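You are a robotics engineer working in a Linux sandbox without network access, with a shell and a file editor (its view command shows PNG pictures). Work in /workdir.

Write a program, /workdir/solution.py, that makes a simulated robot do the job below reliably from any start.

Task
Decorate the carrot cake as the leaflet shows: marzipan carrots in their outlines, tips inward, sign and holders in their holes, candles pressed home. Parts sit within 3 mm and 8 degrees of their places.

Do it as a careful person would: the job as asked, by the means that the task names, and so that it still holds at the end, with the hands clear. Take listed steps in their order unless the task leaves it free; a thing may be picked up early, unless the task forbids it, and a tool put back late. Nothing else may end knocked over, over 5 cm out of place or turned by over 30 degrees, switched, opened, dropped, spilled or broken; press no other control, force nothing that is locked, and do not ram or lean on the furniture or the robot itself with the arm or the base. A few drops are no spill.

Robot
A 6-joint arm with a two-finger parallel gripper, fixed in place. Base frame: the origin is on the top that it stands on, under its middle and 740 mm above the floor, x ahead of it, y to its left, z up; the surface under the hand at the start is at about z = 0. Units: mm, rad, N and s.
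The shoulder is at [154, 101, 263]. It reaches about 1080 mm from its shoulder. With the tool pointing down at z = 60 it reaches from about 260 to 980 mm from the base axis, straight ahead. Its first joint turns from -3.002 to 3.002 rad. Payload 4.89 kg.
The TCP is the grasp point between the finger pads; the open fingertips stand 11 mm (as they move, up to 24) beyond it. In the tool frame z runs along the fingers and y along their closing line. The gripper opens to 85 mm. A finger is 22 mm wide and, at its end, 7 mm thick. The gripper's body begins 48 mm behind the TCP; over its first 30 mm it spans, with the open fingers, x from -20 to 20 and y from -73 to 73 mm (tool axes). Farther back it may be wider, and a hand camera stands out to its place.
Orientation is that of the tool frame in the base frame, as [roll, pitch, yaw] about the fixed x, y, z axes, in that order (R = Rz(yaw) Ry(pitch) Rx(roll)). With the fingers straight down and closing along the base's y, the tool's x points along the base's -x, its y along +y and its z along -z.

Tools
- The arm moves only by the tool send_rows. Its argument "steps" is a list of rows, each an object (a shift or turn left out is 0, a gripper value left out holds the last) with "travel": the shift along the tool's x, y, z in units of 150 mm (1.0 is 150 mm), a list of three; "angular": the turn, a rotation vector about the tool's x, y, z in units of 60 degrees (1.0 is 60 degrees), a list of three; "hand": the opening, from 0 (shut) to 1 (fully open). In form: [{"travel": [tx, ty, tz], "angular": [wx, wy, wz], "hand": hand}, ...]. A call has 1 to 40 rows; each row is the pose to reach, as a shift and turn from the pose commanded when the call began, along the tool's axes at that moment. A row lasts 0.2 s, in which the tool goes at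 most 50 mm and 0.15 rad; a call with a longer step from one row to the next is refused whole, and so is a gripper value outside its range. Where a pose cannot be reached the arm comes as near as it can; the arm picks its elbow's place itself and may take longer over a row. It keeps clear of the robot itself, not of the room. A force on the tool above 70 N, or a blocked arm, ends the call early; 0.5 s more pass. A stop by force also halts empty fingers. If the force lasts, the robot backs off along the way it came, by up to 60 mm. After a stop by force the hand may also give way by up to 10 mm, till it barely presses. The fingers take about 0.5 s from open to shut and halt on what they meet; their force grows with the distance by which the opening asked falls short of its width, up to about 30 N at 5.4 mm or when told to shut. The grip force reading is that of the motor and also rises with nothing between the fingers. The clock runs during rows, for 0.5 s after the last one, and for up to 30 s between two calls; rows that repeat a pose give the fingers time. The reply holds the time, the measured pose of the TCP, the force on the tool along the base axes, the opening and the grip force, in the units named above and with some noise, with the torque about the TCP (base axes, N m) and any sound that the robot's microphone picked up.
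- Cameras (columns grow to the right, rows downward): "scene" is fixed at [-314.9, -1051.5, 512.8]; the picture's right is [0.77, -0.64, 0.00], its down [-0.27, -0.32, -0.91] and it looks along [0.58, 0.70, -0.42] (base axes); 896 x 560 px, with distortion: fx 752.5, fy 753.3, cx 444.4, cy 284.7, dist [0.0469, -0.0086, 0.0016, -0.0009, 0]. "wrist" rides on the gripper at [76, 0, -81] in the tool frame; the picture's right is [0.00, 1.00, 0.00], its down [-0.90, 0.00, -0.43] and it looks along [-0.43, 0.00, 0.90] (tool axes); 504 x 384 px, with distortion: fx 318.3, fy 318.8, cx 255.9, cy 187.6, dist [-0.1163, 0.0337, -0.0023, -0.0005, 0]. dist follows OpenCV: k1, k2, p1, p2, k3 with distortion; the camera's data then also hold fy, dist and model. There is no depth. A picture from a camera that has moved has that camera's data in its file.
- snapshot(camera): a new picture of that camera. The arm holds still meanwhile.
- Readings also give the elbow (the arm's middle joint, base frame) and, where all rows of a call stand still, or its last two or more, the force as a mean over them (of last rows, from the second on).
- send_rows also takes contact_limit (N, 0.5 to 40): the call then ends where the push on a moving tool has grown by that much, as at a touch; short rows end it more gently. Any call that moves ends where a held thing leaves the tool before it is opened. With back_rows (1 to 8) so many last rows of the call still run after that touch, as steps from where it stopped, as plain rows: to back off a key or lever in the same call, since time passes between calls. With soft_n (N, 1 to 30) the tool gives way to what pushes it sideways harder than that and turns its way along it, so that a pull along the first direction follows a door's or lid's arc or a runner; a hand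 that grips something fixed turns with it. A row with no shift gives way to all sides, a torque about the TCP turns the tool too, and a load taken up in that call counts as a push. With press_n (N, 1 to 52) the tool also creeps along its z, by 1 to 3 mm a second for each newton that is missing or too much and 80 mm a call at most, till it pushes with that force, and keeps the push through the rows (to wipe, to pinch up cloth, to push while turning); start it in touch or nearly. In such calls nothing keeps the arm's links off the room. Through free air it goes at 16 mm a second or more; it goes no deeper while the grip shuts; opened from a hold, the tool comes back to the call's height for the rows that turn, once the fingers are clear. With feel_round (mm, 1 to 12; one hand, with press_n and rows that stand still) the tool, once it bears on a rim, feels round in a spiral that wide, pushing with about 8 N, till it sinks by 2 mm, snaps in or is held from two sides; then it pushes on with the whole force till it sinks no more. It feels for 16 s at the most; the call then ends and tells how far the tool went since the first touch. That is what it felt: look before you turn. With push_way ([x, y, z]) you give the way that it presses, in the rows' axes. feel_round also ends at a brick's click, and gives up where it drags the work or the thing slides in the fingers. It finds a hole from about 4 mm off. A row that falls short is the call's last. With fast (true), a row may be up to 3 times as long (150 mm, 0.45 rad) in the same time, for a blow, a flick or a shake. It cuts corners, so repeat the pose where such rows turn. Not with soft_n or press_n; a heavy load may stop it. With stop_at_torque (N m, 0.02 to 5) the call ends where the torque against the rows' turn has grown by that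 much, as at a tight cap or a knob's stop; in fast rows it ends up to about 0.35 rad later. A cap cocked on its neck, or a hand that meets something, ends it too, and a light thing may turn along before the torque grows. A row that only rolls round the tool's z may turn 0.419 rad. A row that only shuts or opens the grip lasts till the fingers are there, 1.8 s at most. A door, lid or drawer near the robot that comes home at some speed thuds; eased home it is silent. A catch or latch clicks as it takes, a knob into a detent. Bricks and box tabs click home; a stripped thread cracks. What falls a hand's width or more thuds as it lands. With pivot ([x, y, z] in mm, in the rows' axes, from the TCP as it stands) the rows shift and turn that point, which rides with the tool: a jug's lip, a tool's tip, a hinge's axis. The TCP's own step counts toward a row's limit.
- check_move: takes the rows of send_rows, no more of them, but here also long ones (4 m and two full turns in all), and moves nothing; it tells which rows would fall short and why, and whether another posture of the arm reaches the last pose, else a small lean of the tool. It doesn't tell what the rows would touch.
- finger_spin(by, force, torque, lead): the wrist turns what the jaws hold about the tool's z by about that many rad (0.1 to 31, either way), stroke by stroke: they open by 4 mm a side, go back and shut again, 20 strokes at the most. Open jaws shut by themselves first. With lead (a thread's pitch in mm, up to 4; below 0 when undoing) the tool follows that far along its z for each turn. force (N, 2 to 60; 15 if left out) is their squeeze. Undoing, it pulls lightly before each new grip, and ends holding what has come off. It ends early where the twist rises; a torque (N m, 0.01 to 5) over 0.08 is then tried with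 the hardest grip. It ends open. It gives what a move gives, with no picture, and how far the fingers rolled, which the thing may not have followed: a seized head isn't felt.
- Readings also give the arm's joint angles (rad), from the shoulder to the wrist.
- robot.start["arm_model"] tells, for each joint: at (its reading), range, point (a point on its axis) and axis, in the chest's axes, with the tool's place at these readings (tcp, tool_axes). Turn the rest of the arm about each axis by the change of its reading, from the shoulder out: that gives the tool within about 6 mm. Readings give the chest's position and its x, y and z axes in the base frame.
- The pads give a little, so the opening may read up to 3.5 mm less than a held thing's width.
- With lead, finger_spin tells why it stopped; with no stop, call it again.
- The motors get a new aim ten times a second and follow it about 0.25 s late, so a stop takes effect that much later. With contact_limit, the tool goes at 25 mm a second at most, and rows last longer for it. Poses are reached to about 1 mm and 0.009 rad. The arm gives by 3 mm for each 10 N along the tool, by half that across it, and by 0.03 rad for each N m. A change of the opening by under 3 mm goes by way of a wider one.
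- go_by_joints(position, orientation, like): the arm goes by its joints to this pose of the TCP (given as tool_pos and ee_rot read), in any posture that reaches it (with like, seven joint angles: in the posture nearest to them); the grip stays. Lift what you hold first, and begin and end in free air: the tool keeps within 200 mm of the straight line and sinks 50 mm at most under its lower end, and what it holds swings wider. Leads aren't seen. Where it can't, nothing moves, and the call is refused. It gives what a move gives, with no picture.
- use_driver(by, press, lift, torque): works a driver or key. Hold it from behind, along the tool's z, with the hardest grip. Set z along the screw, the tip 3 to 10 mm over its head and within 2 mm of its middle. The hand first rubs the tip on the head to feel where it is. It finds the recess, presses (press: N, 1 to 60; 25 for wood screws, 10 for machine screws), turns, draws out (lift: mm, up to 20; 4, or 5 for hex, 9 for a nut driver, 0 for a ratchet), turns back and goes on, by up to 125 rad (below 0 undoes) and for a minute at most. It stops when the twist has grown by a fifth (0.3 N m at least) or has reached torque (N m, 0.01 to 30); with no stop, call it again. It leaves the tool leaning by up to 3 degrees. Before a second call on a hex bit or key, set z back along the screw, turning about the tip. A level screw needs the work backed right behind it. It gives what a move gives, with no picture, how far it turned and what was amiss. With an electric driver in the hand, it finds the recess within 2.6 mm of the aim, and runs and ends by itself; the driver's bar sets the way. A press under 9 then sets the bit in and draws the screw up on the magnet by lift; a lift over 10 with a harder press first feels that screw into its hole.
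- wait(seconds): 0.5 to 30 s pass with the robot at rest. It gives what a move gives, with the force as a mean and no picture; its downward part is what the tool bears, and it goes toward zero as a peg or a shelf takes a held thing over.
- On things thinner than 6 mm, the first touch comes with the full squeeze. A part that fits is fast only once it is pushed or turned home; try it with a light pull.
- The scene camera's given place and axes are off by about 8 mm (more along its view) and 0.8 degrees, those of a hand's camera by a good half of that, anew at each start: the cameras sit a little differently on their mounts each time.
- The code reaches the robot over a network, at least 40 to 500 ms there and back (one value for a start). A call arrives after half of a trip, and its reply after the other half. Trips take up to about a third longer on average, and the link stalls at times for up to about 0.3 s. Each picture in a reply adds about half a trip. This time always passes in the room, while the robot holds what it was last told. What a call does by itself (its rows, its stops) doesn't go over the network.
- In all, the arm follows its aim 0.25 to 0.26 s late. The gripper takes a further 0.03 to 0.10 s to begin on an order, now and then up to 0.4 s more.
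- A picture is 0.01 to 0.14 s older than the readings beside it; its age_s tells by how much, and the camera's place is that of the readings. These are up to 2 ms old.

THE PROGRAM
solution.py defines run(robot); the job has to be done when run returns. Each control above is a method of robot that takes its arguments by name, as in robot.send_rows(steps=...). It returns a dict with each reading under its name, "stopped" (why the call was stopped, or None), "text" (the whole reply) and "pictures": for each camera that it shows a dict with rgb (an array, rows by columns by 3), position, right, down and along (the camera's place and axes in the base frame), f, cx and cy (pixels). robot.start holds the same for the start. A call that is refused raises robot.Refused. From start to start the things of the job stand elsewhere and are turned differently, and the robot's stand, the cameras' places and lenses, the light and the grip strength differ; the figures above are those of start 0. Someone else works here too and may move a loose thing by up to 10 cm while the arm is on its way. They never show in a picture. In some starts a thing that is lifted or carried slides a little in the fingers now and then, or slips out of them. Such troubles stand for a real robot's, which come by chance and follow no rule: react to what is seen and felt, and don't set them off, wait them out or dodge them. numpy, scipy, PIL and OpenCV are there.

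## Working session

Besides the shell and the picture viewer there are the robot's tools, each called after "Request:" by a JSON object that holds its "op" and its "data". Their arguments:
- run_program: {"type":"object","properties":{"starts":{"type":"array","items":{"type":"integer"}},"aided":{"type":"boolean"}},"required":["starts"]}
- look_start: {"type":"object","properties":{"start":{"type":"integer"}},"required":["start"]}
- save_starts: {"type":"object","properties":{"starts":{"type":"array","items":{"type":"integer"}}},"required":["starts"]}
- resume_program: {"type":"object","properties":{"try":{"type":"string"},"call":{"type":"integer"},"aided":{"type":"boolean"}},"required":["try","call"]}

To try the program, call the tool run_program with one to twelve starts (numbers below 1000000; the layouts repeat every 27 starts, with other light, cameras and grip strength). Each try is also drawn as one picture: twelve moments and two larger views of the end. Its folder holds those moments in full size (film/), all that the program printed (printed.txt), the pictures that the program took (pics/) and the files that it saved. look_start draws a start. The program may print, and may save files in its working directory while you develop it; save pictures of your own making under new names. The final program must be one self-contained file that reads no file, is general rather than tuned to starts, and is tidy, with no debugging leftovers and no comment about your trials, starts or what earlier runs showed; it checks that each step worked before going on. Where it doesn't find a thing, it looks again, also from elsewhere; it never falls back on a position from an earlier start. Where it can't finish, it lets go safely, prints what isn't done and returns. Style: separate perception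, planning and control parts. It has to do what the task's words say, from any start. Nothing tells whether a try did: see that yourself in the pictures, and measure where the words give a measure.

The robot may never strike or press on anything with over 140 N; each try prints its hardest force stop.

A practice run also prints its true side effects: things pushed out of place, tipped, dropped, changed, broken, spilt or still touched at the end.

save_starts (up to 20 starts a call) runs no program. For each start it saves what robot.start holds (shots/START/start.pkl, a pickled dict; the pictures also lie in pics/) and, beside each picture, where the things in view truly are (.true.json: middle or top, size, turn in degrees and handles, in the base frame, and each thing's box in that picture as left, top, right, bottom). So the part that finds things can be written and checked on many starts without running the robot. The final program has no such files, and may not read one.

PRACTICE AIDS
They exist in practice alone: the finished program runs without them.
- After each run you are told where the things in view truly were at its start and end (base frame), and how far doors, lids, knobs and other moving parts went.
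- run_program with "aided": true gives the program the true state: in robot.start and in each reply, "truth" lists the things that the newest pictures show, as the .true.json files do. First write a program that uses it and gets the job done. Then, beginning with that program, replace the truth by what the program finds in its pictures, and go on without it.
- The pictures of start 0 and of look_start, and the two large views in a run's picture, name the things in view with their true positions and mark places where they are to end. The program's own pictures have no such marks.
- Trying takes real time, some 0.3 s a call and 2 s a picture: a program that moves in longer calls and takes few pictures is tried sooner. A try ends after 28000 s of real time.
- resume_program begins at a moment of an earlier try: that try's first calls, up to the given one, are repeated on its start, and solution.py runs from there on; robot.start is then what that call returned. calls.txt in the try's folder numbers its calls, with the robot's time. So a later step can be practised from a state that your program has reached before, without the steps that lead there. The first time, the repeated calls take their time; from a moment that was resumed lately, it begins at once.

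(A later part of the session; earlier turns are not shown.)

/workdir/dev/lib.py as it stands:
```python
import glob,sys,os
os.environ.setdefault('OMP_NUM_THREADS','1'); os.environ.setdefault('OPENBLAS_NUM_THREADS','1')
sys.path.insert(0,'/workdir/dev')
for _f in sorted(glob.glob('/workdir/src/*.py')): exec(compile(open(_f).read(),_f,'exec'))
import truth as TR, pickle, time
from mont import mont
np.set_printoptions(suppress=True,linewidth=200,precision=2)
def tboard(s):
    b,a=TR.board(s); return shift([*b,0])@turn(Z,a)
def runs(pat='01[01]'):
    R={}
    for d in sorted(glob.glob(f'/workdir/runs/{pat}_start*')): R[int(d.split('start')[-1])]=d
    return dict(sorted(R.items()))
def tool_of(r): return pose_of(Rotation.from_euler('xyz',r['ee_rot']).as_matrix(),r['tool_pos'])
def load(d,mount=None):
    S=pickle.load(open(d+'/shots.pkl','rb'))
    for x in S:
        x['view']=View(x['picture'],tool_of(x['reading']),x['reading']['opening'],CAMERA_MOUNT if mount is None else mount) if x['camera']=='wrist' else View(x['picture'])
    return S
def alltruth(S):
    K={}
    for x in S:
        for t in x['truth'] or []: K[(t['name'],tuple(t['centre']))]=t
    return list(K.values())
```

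Request:
{"op": "run_program", "data": {"starts": [1,101,42,44,45,48,49,50,51,52], "aided": true}}

```text
start 1: the program ran to its end; ended at 1138 s after 676 calls; force stops 0; side effects: none; picture: runs/033_start1/film.png
truly, at the start (base frame, mm): carrot cake middle [262.0, -470.0, 46.0], turned -90.0 degrees; candle holder middle [164.0, -283.0, 19.0], turned 89.0 degrees; candle holder middle [65.0, -415.0, 17.0], turned 1.0 degrees; candle holder middle [59.0, -658.0, 17.0], turned -32.0 degrees; candle holder middle [183.0, -730.0, 8.0], turned 38.0 degrees; marzipan carrot middle [100.0, -535.0, 13.0], turned -7.0 degrees; marzipan carrot middle [294.0, -179.0, 7.0], turned -131.0 degrees; marzipan carrot middle [309.0, -276.0, 17.0], turned -134.0 degrees; birthday sign middle [359.0, -290.0, 48.0], turned -90.0 degrees; birthday candle middle [157.0, -680.0, 41.0], turned 90.0 degrees; birthday candle middle [212.0, -680.0, 41.0], turned 90.0 degrees; birthday candle middle [267.0, -680.0, 41.0], turned 90.0 degrees; birthday candle middle [322.0, -680.0, 41.0], turned 90.0 degrees; leaflet middle [522.0, -470.0, 133.0], turned -90.0 degrees
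truly, at the end (base frame, mm): carrot cake middle [262.0, -470.0, 46.0], turned -90.0 degrees; candle holder middle [224.0, -508.0, 77.0], turned 135.0 degrees; candle holder middle [224.0, -432.0, 77.0], turned -140.0 degrees; candle holder middle [301.0, -432.0, 77.0], turned -67.0 degrees; candle holder middle [301.0, -508.0, 77.0], turned 109.0 degrees; marzipan carrot middle [263.0, -426.0, 85.0], turned 90.0 degrees; marzipan carrot middle [262.0, -514.0, 85.0], turned -90.0 degrees; marzipan carrot middle [218.0, -470.0, 85.0], turned 179.0 degrees; birthday sign middle [326.0, -470.0, 92.0], turned -90.0 degrees; birthday candle middle [224.0, -432.0, 115.0], turned 104.0 degrees; birthday candle middle [224.0, -508.0, 115.0], turned 91.0 degrees; birthday candle middle [301.0, -508.0, 115.0], turned 90.0 degrees; birthday candle middle [301.0, -432.0, 115.0], turned 75.0 degrees; cake board middle [262.0, -470.0, 16.0], turned -90.0 degrees; leaflet middle [522.0, -470.0, 133.0], turned -90.0 degrees
The cake is decorated.

start 101: the program ran to its end; ended at 1303 s after 785 calls; force stops 0; side effects: none; picture: runs/033_start101/film.png
truly, at the start (base frame, mm): carrot cake middle [262.0, -470.0, 46.0], turned -90.0 degrees; candle holder middle [107.0, -387.0, 11.0], turned -135.0 degrees; candle holder middle [221.0, -778.0, 17.0], turned -66.0 degrees; candle holder middle [-6.0, -526.0, 8.0], turned 83.0 degrees; candle holder middle [55.0, -614.0, 17.0], turned 168.0 degrees; marzipan carrot middle [267.0, -330.0, 17.0], turned -85.0 degrees; marzipan carrot middle [93.0, -305.0, 5.0], turned -105.0 degrees; marzipan carrot middle [105.0, -447.0, 13.0], turned -132.0 degrees; birthday sign middle [359.0, -290.0,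 48.0], turned -90.0 degrees; birthday candle middle [157.0, -680.0, 41.0], turned 90.0 degrees; birthday candle middle [212.0, -680.0, 41.0], turned 90.0 degrees; birthday candle middle [267.0, -680.0, 41.0], turned 90.0 degrees; birthday candle middle [322.0, -680.0, 41.0], turned 90.0 degrees
truly, at the end (base frame, mm): carrot cake middle [263.0, -470.0, 46.0], turned -90.0 degrees; candle holder middle [224.0, -508.0, 77.0], turned 126.0 degrees; candle holder middle [300.0, -508.0, 77.0], turned -62.0 degrees; candle holder middle [224.0, -432.0, 77.0], turned 99.0 degrees; candle holder middle [301.0, -432.0, 77.0], turned 137.0 degrees; marzipan carrot middle [263.0, -514.0, 85.0], turned -90.0 degrees; marzipan carrot middle [263.0, -426.0, 85.0], turned 90.0 degrees; marzipan carrot middle [218.0, -470.0, 85.0], turned 180.0 degrees; birthday sign middle [326.0, -471.0, 92.0], turned -90.0 degrees; birthday candle middle [301.0, -432.0, 115.0], turned 75.0 degrees; birthday candle middle [300.0, -508.0, 115.0], turned 87.0 degrees; birthday candle middle [224.0, -508.0, 115.0], turned 90.0 degrees; birthday candle middle [224.0, -432.0, 115.0], turned 78.0 degrees; cake board middle [263.0, -470.0, 16.0], turned -90.0 degrees; leaflet middle [522.0, -470.0, 133.0], turned -90.0 degrees
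The cake is decorated.

start 42: the program ran to its end; ended at 847 s after 575 calls; force stops 0; side effects: none; picture: runs/033_start42/film.png
truly, at the start (base frame, mm): carrot cake middle [482.0, -182.0, 46.0], turned -45.0 degrees; candle holder middle [654.0, -162.0, 18.0], turned 26.0 degrees; candle holder middle [476.0, -425.0, 8.0], turned -152.0 degrees; candle holder middle [395.0, -306.0, 12.0], turned -37.0 degrees; candle holder middle [668.0, -385.0, 8.0], turned -13.0 degrees; marzipan carrot middle [325.0, -54.0, 17.0], turned -167.0 degrees; marzipan carrot middle [343.0, -389.0, 7.0], turned 48.0 degrees; marzipan carrot middle [331.0, -241.0, 17.0], turned -15.0 degrees; birthday sign middle [423.0, 13.0, 48.0], turned -45.0 degrees; birthday candle middle [556.0, -405.0, 41.0], turned 135.0 degrees; birthday candle middle [595.0, -366.0, 41.0], turned 135.0 degrees; birthday candle middle [634.0, -327.0, 41.0], turned 135.0 degrees; birthday candle middle [673.0, -289.0, 41.0], turned 135.0 degrees
truly, at the end (base frame, mm): carrot cake middle [482.0, -182.0, 46.0], turned -45.0 degrees; candle holder middle [483.0, -237.0, 77.0], turned 179.0 degrees; candle holder middle [482.0, -128.0, 77.0], turned 157.0 degrees; candle holder middle [536.0, -183.0, 77.0], turned -91.0 degrees; candle holder middle [428.0, -182.0, 77.0], turned -55.0 degrees; marzipan carrot middle [452.0, -214.0, 85.0], turned -135.0 degrees; marzipan carrot middle [451.0, -151.0, 85.0], turned 135.0 degrees; marzipan carrot middle [513.0, -214.0, 85.0], turned -45.0 degrees; birthday sign middle [528.0, -138.0, 92.0], turned -45.0 degrees; birthday candle middle [428.0, -182.0, 115.0], turned 111.0 degrees; birthday candle middle [483.0, -237.0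, 115.0], turned 135.0 degrees; birthday candle middle [536.0, -183.0, 115.0], turned 134.0 degrees; birthday candle middle [482.0, -128.0, 115.0], turned 137.0 degrees; cake board middle [482.0, -182.0, 16.0], turned -45.0 degrees; leaflet middle [666.0, 1.0, 133.0], turned -45.0 degrees
The cake is decorated.

start 44: the program ran to its end; ended at 1015 s after 646 calls; force stops 0; side effects: none; picture: runs/033_start44/film.png
truly, at the start (base frame, mm): carrot cake middle [207.0, -405.0, 46.0], turned -174.0 degrees; candle holder middle [246.0, -707.0, 8.0], turned 99.0 degrees; candle holder middle [426.0, -702.0, 8.0], turned -70.0 degrees; candle holder middle [173.0, -717.0, 8.0], turned -121.0 degrees; candle holder middle [347.0, -597.0, 18.0], turned -48.0 degrees; marzipan carrot middle [156.0, -574.0, 14.0], turned 179.0 degrees; marzipan carrot middle [347.0, -200.0, 17.0], turned 175.0 degrees; marzipan carrot middle [305.0, -135.0, 7.0], turned -13.0 degrees; birthday sign middle [409.0, -240.0, 48.0], turned -90.0 degrees; birthday candle middle [207.0, -630.0, 41.0], turned 90.0 degrees; birthday candle middle [262.0, -630.0, 41.0], turned 90.0 degrees; birthday candle middle [317.0, -630.0, 41.0], turned 90.0 degrees; birthday candle middle [372.0, -630.0, 41.0], turned 90.0 degrees
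truly, at the end (base frame, mm): carrot cake middle [207.0, -405.0, 46.0], turned -174.0 degrees; candle holder middle [173.0, -447.0, 77.0], turned -112.0 degrees; candle holder middle [249.0, -439.0, 77.0], turned -120.0 degrees; candle holder middle [241.0, -362.0, 77.0], turned 86.0 degrees; candle holder middle [165.0, -371.0, 77.0], turned 11.0 degrees; marzipan carrot middle [163.0, -409.0, 85.0], turned -172.0 degrees; marzipan carrot middle [203.0, -361.0, 85.0], turned 96.0 degrees; marzipan carrot middle [252.0, -401.0, 85.0], turned 7.0 degrees; birthday sign middle [215.0, -468.0, 92.0], turned -174.0 degrees; birthday candle middle [241.0, -362.0, 115.0], turned 96.0 degrees; birthday candle middle [249.0, -439.0, 115.0], turned 109.0 degrees; birthday candle middle [173.0, -447.0, 115.0], turned 82.0 degrees; birthday candle middle [165.0, -371.0, 115.0], turned 66.0 degrees; cake board middle [312.0, -420.0, 16.0], turned -90.0 degrees; leaflet middle [572.0, -420.0, 133.0], turned -90.0 degrees
The cake is decorated.

start 45: the program ran to its end; ended at 1676 s after 875 calls; force stops 0; side effects: none; picture: runs/033_start45/film.png
truly, at the start (base frame, mm): carrot cake middle [312.0, -420.0, 46.0], turned -90.0 degrees; candle holder middle [167.0, -516.0, 18.0], turned -107.0 degrees; candle holder middle [406.0, -606.0, 18.0], turned -104.0 degrees; candle holder middle [335.0, -289.0, 18.0], turned 93.0 degrees; candle holder middle [445.0, -647.0, 18.0], turned 124.0 degrees; marzipan carrot middle [154.0, -229.0, 7.0], turned 89.0 degrees; marzipan carrot middle [440.0, -233.0, 17.0], turned 92.0 degrees; marzipan carrot middle [182.0, -278.0, 17.0], turned 172.0 degrees; birthday sign middle [409.0, -240.0, 48.0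], turned -90.0 degrees; birthday candle middle [207.0, -630.0, 41.0], turned 90.0 degrees; birthday candle middle [262.0, -630.0, 41.0], turned 90.0 degrees; birthday candle middle [317.0, -630.0, 41.0], turned 90.0 degrees; birthday candle middle [372.0, -630.0, 41.0], turned 90.0 degrees; cake board middle [312.0, -420.0, 16.0], turned -90.0 degrees; leaflet middle [572.0, -420.0, 133.0], turned -90.0 degrees
truly, at the end (base frame, mm): carrot cake middle [308.0, -417.0, 46.0], turned -89.0 degrees; candle holder middle [165.0, -516.0, 18.0], turned -106.0 degrees; candle holder middle [405.0, -602.0, 18.0], turned -103.0 degrees; candle holder middle [446.0, -642.0, 18.0], turned 126.0 degrees; marzipan carrot middle [264.0, -418.0, 85.0], turned -179.0 degrees; marzipan carrot middle [432.0, -227.0, 17.0], turned 93.0 degrees; marzipan carrot middle [309.0, -462.0, 85.0], turned -89.0 degrees; birthday sign middle [397.0, -235.0, 48.0], turned -89.0 degrees; birthday candle middle [207.0, -629.0, 41.0], turned 91.0 degrees; birthday candle middle [262.0, -628.0, 41.0], turned 91.0 degrees; birthday candle middle [317.0, -626.0, 41.0], turned 91.0 degrees; birthday candle middle [372.0, -625.0, 41.0], turned 91.0 degrees; leaflet middle [572.0, -420.0, 133.0], turned -90.0 degrees; cake board middle [308.0, -417.0, 16.0], turned -89.0 degrees
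Stopped: it has taken too many tries. Not on the cake: carrot, holder, holder, holder, holder, sign, candle, candle, candle, candle.

start 48: the program ran to its end; ended at 1177 s after 710 calls; force stops 0; side effects: none; picture: runs/033_start48/film.png
truly, at the start (base frame, mm): carrot cake middle [429.0, -252.0, 46.0], turned -139.0 degrees; candle holder middle [337.0, -137.0, 19.0], turned -50.0 degrees; candle holder middle [563.0, -128.0, 18.0], turned -66.0 degrees; candle holder middle [232.0, -184.0, 17.0], turned -56.0 degrees; candle holder middle [681.0, -355.0, 17.0], turned -27.0 degrees; marzipan carrot middle [264.0, -162.0, 17.0], turned 41.0 degrees; marzipan carrot middle [225.0, -77.0, 7.0], turned -20.0 degrees; birthday sign middle [423.0, 13.0, 48.0], turned -45.0 degrees; birthday candle middle [556.0, -405.0, 41.0], turned 135.0 degrees; birthday candle middle [595.0, -366.0, 41.0], turned 135.0 degrees; birthday candle middle [634.0, -327.0, 41.0], turned 135.0 degrees; birthday candle middle [673.0, -289.0, 41.0], turned 135.0 degrees; cake board middle [482.0, -182.0, 16.0], turned -45.0 degrees; leaflet middle [666.0, 1.0, 133.0], turned -45.0 degrees
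truly, at the end (base frame, mm): carrot cake middle [429.0, -252.0, 46.0], turned -139.0 degrees; candle holder middle [483.0, -255.0, 77.0], turned -94.0 degrees; candle holder middle [425.0, -306.0, 77.0], turned -167.0 degrees; candle holder middle [433.0, -198.0, 77.0], turned -8.0 degrees; candle holder middle [375.0, -247.0, 77.0], turned -14.0 degrees; marzipan carrot middle [395.0, -281.0, 85.0], turned -141.0 degrees; marzipan carrot middle [463.0, -224.0, 85.0], turned 40.0 degrees; marzipan carrot middle [399.0, -218.0, 85.0], turned 131.0 degrees; birthday sign middle [470.0, -299.0, 92.0], turned -139.0 degrees; birthday candle middle [483.0, -255.0, 115.0], turned 146.0 degrees; birthday candle middle [425.0, -306.0, 115.0], turned 130.0 degrees; birthday candle middle [433.0, -198.0, 115.0], turned 108.0 degrees; birthday candle middle [375.0, -247.0, 115.0], turned 116.0 degrees; cake board middle [482.0, -182.0, 16.0], turned -45.0 degrees; leaflet middle [666.0, 1.0, 133.0], turned -45.0 degrees
The cake is decorated.

start 49: the program ran to its end; ended at 2945 s after 1738 calls; force stops 1, the hardest at 70 N; side effects: none; picture: runs/033_start49/film.png
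truly, at the start (base frame, mm): carrot cake middle [482.0, -112.0, 46.0], turned -45.0 degrees; candle holder middle [405.0, -329.0, 8.0], turned -178.0 degrees; candle holder middle [486.0, -451.0, 8.0], turned -162.0 degrees; candle holder middle [761.0, -155.0, 17.0], turned 29.0 degrees; candle holder middle [690.0, -314.0, 8.0], turned -69.0 degrees; marzipan carrot middle [248.0, -73.0, 17.0], turned 122.0 degrees; marzipan carrot middle [315.0, -195.0, 7.0], turned 141.0 degrees; marzipan carrot middle [393.0, 40.0, 17.0], turned -12.0 degrees; birthday sign middle [423.0, 84.0, 48.0], turned -45.0 degrees; birthday candle middle [556.0, -334.0, 41.0], turned 135.0 degrees; birthday candle middle [595.0, -296.0, 41.0], turned 135.0 degrees; birthday candle middle [634.0, -257.0, 41.0], turned 135.0 degrees; birthday candle middle [673.0, -218.0, 41.0], turned 135.0 degrees; leaflet middle [666.0, 72.0, 133.0], turned -45.0 degrees; cake board middle [482.0, -112.0, 16.0], turned -45.0 degrees
truly, at the end (base frame, mm): carrot cake middle [482.0, -112.0, 46.0], turned -45.0 degrees; candle holder middle [428.0, -112.0, 77.0], turned -129.0 degrees; candle holder middle [536.0, -112.0, 77.0], turned -56.0 degrees; candle holder middle [761.0, -155.0, 17.0], turned 29.0 degrees; candle holder middle [482.0, -166.0, 77.0], turned -81.0 degrees; marzipan carrot middle [448.0, -143.0, 85.0], turned -138.0 degrees; marzipan carrot middle [452.0, -80.0, 85.0], turned 134.0 degrees; marzipan carrot middle [514.0, -143.0, 85.0], turned -47.0 degrees; birthday sign middle [423.0, 84.0, 48.0], turned -45.0 degrees; birthday candle middle [557.0, -334.0, 41.0], turned 135.0 degrees; birthday candle middle [595.0, -296.0, 41.0], turned 135.0 degrees; birthday candle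 middle [634.0, -257.0, 41.0], turned 135.0 degrees; birthday candle middle [673.0, -218.0, 41.0], turned 135.0 degrees; leaflet middle [666.0, 72.0, 133.0], turned -45.0 degrees; cake board middle [482.0, -112.0, 16.0], turned -45.0 degrees
ABORT too long

start 50: the program ran to its end; ended at 1008 s after 627 calls; force stops 0; side effects: none; picture: runs/033_start50/film.png
truly, at the start (base frame, mm): carrot cake middle [282.0, -478.0, 46.0], turned -170.0 degrees; candle holder middle [240.0, -781.0, 17.0], turned 151.0 degrees; candle holder middle [298.0, -803.0, 8.0], turned 152.0 degrees; candle holder middle [453.0, -520.0, 18.0], turned -165.0 degrees; candle holder middle [29.0, -714.0, 8.0], turned -131.0 degrees; marzipan carrot middle [128.0, -296.0, 7.0], turned -62.0 degrees; marzipan carrot middle [327.0, -265.0, 17.0], turned -50.0 degrees; marzipan carrot middle [56.0, -487.0, 7.0], turned -33.0 degrees; birthday sign middle [409.0, -290.0, 48.0], turned -90.0 degrees; birthday candle middle [207.0, -680.0, 41.0], turned 90.0 degrees; birthday candle middle [262.0, -680.0, 41.0], turned 90.0 degrees; birthday candle middle [317.0, -680.0, 41.0], turned 90.0 degrees; birthday candle middle [372.0, -680.0, 41.0], turned 90.0 degrees
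truly, at the end (base frame, mm): carrot cake middle [282.0, -478.0, 46.0], turned -170.0 degrees; candle holder middle [238.0, -447.0, 77.0], turned -161.0 degrees; candle holder middle [313.0, -434.0, 77.0], turned 114.0 degrees; candle holder middle [252.0, -523.0, 77.0], turned 142.0 degrees; candle holder middle [327.0, -508.0, 77.0], turned 25.0 degrees; marzipan carrot middle [274.0, -435.0, 85.0], turned 100.0 degrees; marzipan carrot middle [239.0, -486.0, 85.0], turned -170.0 degrees; marzipan carrot middle [327.0, -470.0, 85.0], turned 10.0 degrees; birthday sign middle [293.0, -540.0, 92.0], turned -170.0 degrees; birthday candle middle [252.0, -523.0, 115.0], turned 100.0 degrees; birthday candle middle [313.0, -434.0, 115.0], turned 100.0 degrees; birthday candle middle [327.0, -508.0, 115.0], turned 101.0 degrees; birthday candle middle [238.0, -447.0, 115.0], turned 85.0 degrees; cake board middle [312.0, -470.0, 16.0], turned -90.0 degrees; leaflet middle [572.0, -470.0, 133.0], turned -90.0 degrees
The cake is decorated.

start 51: the program ran to its end; ended at 1047 s after 662 calls; force stops 0; side effects: none; picture: runs/033_start51/film.png
truly, at the start (base frame, mm): carrot cake middle [480.0, -312.0, 46.0], turned -180.0 degrees; candle holder middle [505.0, -107.0, 17.0], turned 5.0 degrees; candle holder middle [224.0, -418.0, 17.0], turned 172.0 degrees; candle holder middle [633.0, -367.0, 19.0], turned 154.0 degrees; candle holder middle [508.0, -70.0, 17.0], turned 44.0 degrees; marzipan carrot middle [655.0, -122.0, 7.0], turned 159.0 degrees; marzipan carrot middle [673.0, -215.0, 17.0], turned 52.0 degrees; marzipan carrot middle [770.0, -405.0, 7.0], turned 1.0 degrees; birthday sign middle [660.0, -409.0, 48.0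], turned 180.0 degrees; birthday candle middle [270.0, -207.0, 41.0], turned 0.0 degrees; birthday candle middle [270.0, -262.0, 41.0], turned 0.0 degrees; birthday candle middle [270.0, -317.0, 41.0], turned 0.0 degrees; birthday candle middle [270.0, -372.0, 41.0], turned 0.0 degrees; cake board middle [480.0, -312.0, 16.0], turned -180.0 degrees
truly, at the end (base frame, mm): carrot cake middle [480.0, -312.0, 46.0], turned 180.0 degrees; candle holder middle [519.0, -350.0, 77.0], turned 167.0 degrees; candle holder middle [442.0, -274.0, 77.0], turned 9.0 degrees; candle holder middle [518.0, -274.0, 77.0], turned -62.0 degrees; candle holder middle [442.0, -350.0, 77.0], turned -92.0 degrees; marzipan carrot middle [480.0, -267.0, 85.0], turned 90.0 degrees; marzipan carrot middle [523.0, -312.0, 85.0], turned 0.0 degrees; marzipan carrot middle [436.0, -313.0, 85.0], turned -180.0 degrees; birthday sign middle [480.0, -375.0, 92.0], turned 180.0 degrees; birthday candle middle [518.0, -274.0, 115.0], turned 34.0 degrees; birthday candle middle [442.0, -274.0, 115.0], turned 16.0 degrees; birthday candle middle [442.0, -350.0, 115.0], turned 15.0 degrees; birthday candle middle [519.0, -350.0, 115.0], turned 28.0 degrees; cake board middle [480.0, -312.0, 16.0], turned 180.0 degrees; leaflet middle [485.0, -574.0, 133.0], turned -180.0 degrees
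The cake is decorated.

start 52: the program ran to its end; ended at 1474 s after 815 calls; force stops 0; side effects: none; picture: runs/033_start52/film.png
truly, at the start (base frame, mm): carrot cake middle [308.0, -439.0, 46.0], turned -107.0 degrees; candle holder middle [114.0, -511.0, 17.0], turned -68.0 degrees; candle holder middle [238.0, -653.0, 18.0], turned -89.0 degrees; candle holder middle [167.0, -641.0, 18.0], turned 147.0 degrees; candle holder middle [144.0, -394.0, 8.0], turned -49.0 degrees; marzipan carrot middle [308.0, -142.0, 7.0], turned 148.0 degrees; marzipan carrot middle [308.0, -252.0, 17.0], turned -174.0 degrees; marzipan carrot middle [156.0, -256.0, 14.0], turned 164.0 degrees; birthday sign middle [409.0, -240.0, 48.0], turned -90.0 degrees; birthday candle middle [207.0, -630.0, 41.0], turned 90.0 degrees; birthday candle middle [262.0, -630.0, 41.0], turned 90.0 degrees; birthday candle middle [317.0, -630.0, 41.0], turned 90.0 degrees; birthday candle middle [372.0, -630.0, 41.0], turned 90.0 degrees; cake board middle [312.0, -420.0, 16.0], turned -90.0 degrees
truly, at the end (base frame, mm): carrot cake middle [308.0, -438.0, 46.0], turned -107.0 degrees; candle holder middle [356.0, -413.0, 77.0], turned -151.0 degrees; candle holder middle [334.0, -486.0, 77.0], turned -88.0 degrees; candle holder middle [283.0, -391.0, 77.0], turned 155.0 degrees; candle holder middle [260.0, -464.0, 77.0], turned -53.0 degrees; marzipan carrot middle [265.0, -426.0, 85.0], turned 164.0 degrees; marzipan carrot middle [295.0, -481.0, 85.0], turned -106.0 degrees; marzipan carrot middle [321.0, -396.0, 85.0], turned 74.0 degrees; birthday sign middle [370.0, -456.0, 92.0], turned -107.0 degrees; birthday candle middle [260.0, -464.0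, 115.0], turned 91.0 degrees; birthday candle middle [334.0, -486.0, 115.0], turned 104.0 degrees; birthday candle middle [283.0, -391.0, 115.0], turned 89.0 degrees; birthday candle middle [356.0, -413.0, 115.0], turned 88.0 degrees; cake board middle [312.0, -419.0, 16.0], turned -90.0 degrees; leaflet middle [572.0, -420.0, 133.0], turned -90.0 degrees
The cake is decorated.
```

```bash
cd /workdir; ./py dev/check.py 033
```

```text
033_start1 real 1839 cpu 192 shots 115 clock 1138.0 | car3 xy1.0 z0.2..0.3 t0 y1 | hol4 xy0.9 z0.5..0.6 t0 | sig1 xy0.1 z-0.0..-0.0 t2 y0 | can4 xy0.9 z-0.0..0.1 t0
      {'The sign has slid in the fingers.': 1, 'The cake is decorated.': 1, 'bench': 4, 'LOWERED False': 1}
033_start101 real 2121 cpu 200 shots 138 clock 1302.2 | car3 xy0.7 z0.2..0.5 t0 y0 | hol4 xy0.5 z0.4..1.0 t0 | sig1 xy1.1 z-0.1..-0.1 t1 y0 | can4 xy0.7 z-0.1..0.5 t0
      {'The cake is decorated.': 1, 'bench': 4, 'SHOVE True': 2, 'LOWERED False': 4}
033_start42 real 1523 cpu 146 shots 109 clock 847.2 | car3 xy1.1 z-0.5..-0.2 t0 y0 | hol4 xy1.1 z-0.2..0.3 t0 | sig1 xy1.0 z0.0..0.0 t0 y0 | can4 xy1.1 z-0.7..-0.2 t0
      {'The cake is decorated.': 1, 'bench': 1}
033_start44 real 1766 cpu 175 shots 120 clock 1015.1 | car3 xy1.0 z1.5..1.8 t0 y2 | hol4 xy1.2 z1.7..2.2 t0 | sig1 xy1.3 z1.7..1.7 t0 y0 | can4 xy1.4 z1.2..1.7 t0
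      {'the fingers did not get hold of the holder.': 1, 'The cake is decorated.': 1, 'bench': 1, 'LOWERED False': 2}
033_start45 real 2485 cpu 453 shots 201 clock 1676.4 | car3 xy191.9 z-68.4..0.6 t0 y2 | hol4 xy212.6 z-59.0..-56.7 t90 | sig1 xy182.0 z-44.7..-44.7 t5 y0 | can4 xy184.6 z-72.9..-72.5 t0
      {'a move ended early: stopped in row 4: the held t': 1, 'the hand cannot get at a carrot.': 33, 'Stopped: it has taken too many tries. Not on the': 1, 'SHOVE True': 3, 'GONE': 1, 'bench': 1}
033_start48 real 2268 cpu 505 shots 132 clock 1176.9 | car3 xy1.6 z0.0..0.3 t0 y2 | hol4 xy1.0 z0.1..0.6 t0 | sig1 xy1.2 z-0.4..-0.4 t1 y0 | can4 xy1.0 z-0.4..0.1 t0
      {'the hand cannot get at a holder.': 1, 'A carrot is not in its place.': 1, 'The cake is decorated.': 1, 'NOWAY': 6, 'DOUBT': 6, 'bench': 2, 'LOWERED False': 2}
033_start49 real 4264 cpu 534 shots 361 clock 2939.3 | car3 xy3.1 z-5.4..-5.0 t0 y2 | hol4 xy228.5 z-63.3..-4.5 t180 | sig1 xy185.0 z-48.8..-48.8 t3 y1 | can4 xy183.7 z-79.8..-78.6 t0
      {'the fingers did not get hold of the carrot.': 2, 'A carrot is not in its place.': 6, 'The carrot has slid in the fingers.': 4, 'the hand cannot bring the carrot there.': 2, 'the holder is no longer where it was.': 2, 'A holder is not in its place.': 1, 'The holder has slid in the fingers.': 1, 'SHOVE True': 9, 'bench': 1, 'NOWAY': 2, 'DOUBT': 25, 'GONE': 12, 'LOWERED False': 19, 'ABORT': 1}
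033_start50 real 1759 cpu 182 shots 112 clock 1007.5 | car3 xy1.7 z-0.6..-0.3 t0 y0 | hol4 xy0.9 z-0.3..0.1 t0 | sig1 xy1.4 z-0.3..-0.3 t3 y0 | can4 xy1.1 z-0.8..-0.4 t0
      {'The cake is decorated.': 1, 'bench': 3, 'DOUBT': 1}
033_start51 real 1799 cpu 195 shots 119 clock 1047.1 | car3 xy1.0 z0.5..0.6 t0 y0 | hol4 xy0.9 z0.8..0.9 t0 | sig1 xy0.9 z0.3..0.3 t1 y0 | can4 xy0.8 z0.3..0.4 t0
      {'The cake is decorated.': 1, 'GONE': 1, 'bench': 3}
033_start52 real 2259 cpu 294 shots 147 clock 1473.0 | car3 xy0.9 z-0.4..-0.2 t0 y1 | hol4 xy0.5 z-0.2..0.2 t0 | sig1 xy1.2 z-0.7..-0.7 t1 y0 | can4 xy0.7 z-0.7..-0.3 t0
      {'the fingers did not get hold of the holder.': 1, 'The sign has slid in the fingers.': 1, 'The cake is decorated.': 1, 'bench': 5, 'NOWAY': 6, 'GONE': 3, 'SHOVE True': 1, 'LOWERED False': 2}
```

```bash
cd /workdir; ls; ls runs 2>/dev/null | tail -20; wc -l src/*
```

```text
dev
log.txt
pics
py
runs
shots
solution.py
src
start0
031_start20
031_start21
032_start1
032_start11
032_start12
032_start3
032_start4
032_start41
032_start47
032_start6
033_start1
033_start101
033_start42
033_start44
033_start45
033_start48
033_start49
033_start50
033_start51
033_start52
   174 src/00_head.py
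    56 src/10_hand.py
    44 src/15_things.py
   168 src/16_kinds.py
    99 src/17_world.py
   204 src/20_view.py
   194 src/22_find.py
   247 src/24_parts.py
    75 src/30_plan_arm.py
   156 src/32_plan_path.py
   369 src/34_plan_grasp.py
   115 src/40_arm.py
   330 src/50_scout.py
   312 src/60_hands.py
  2543 total
```

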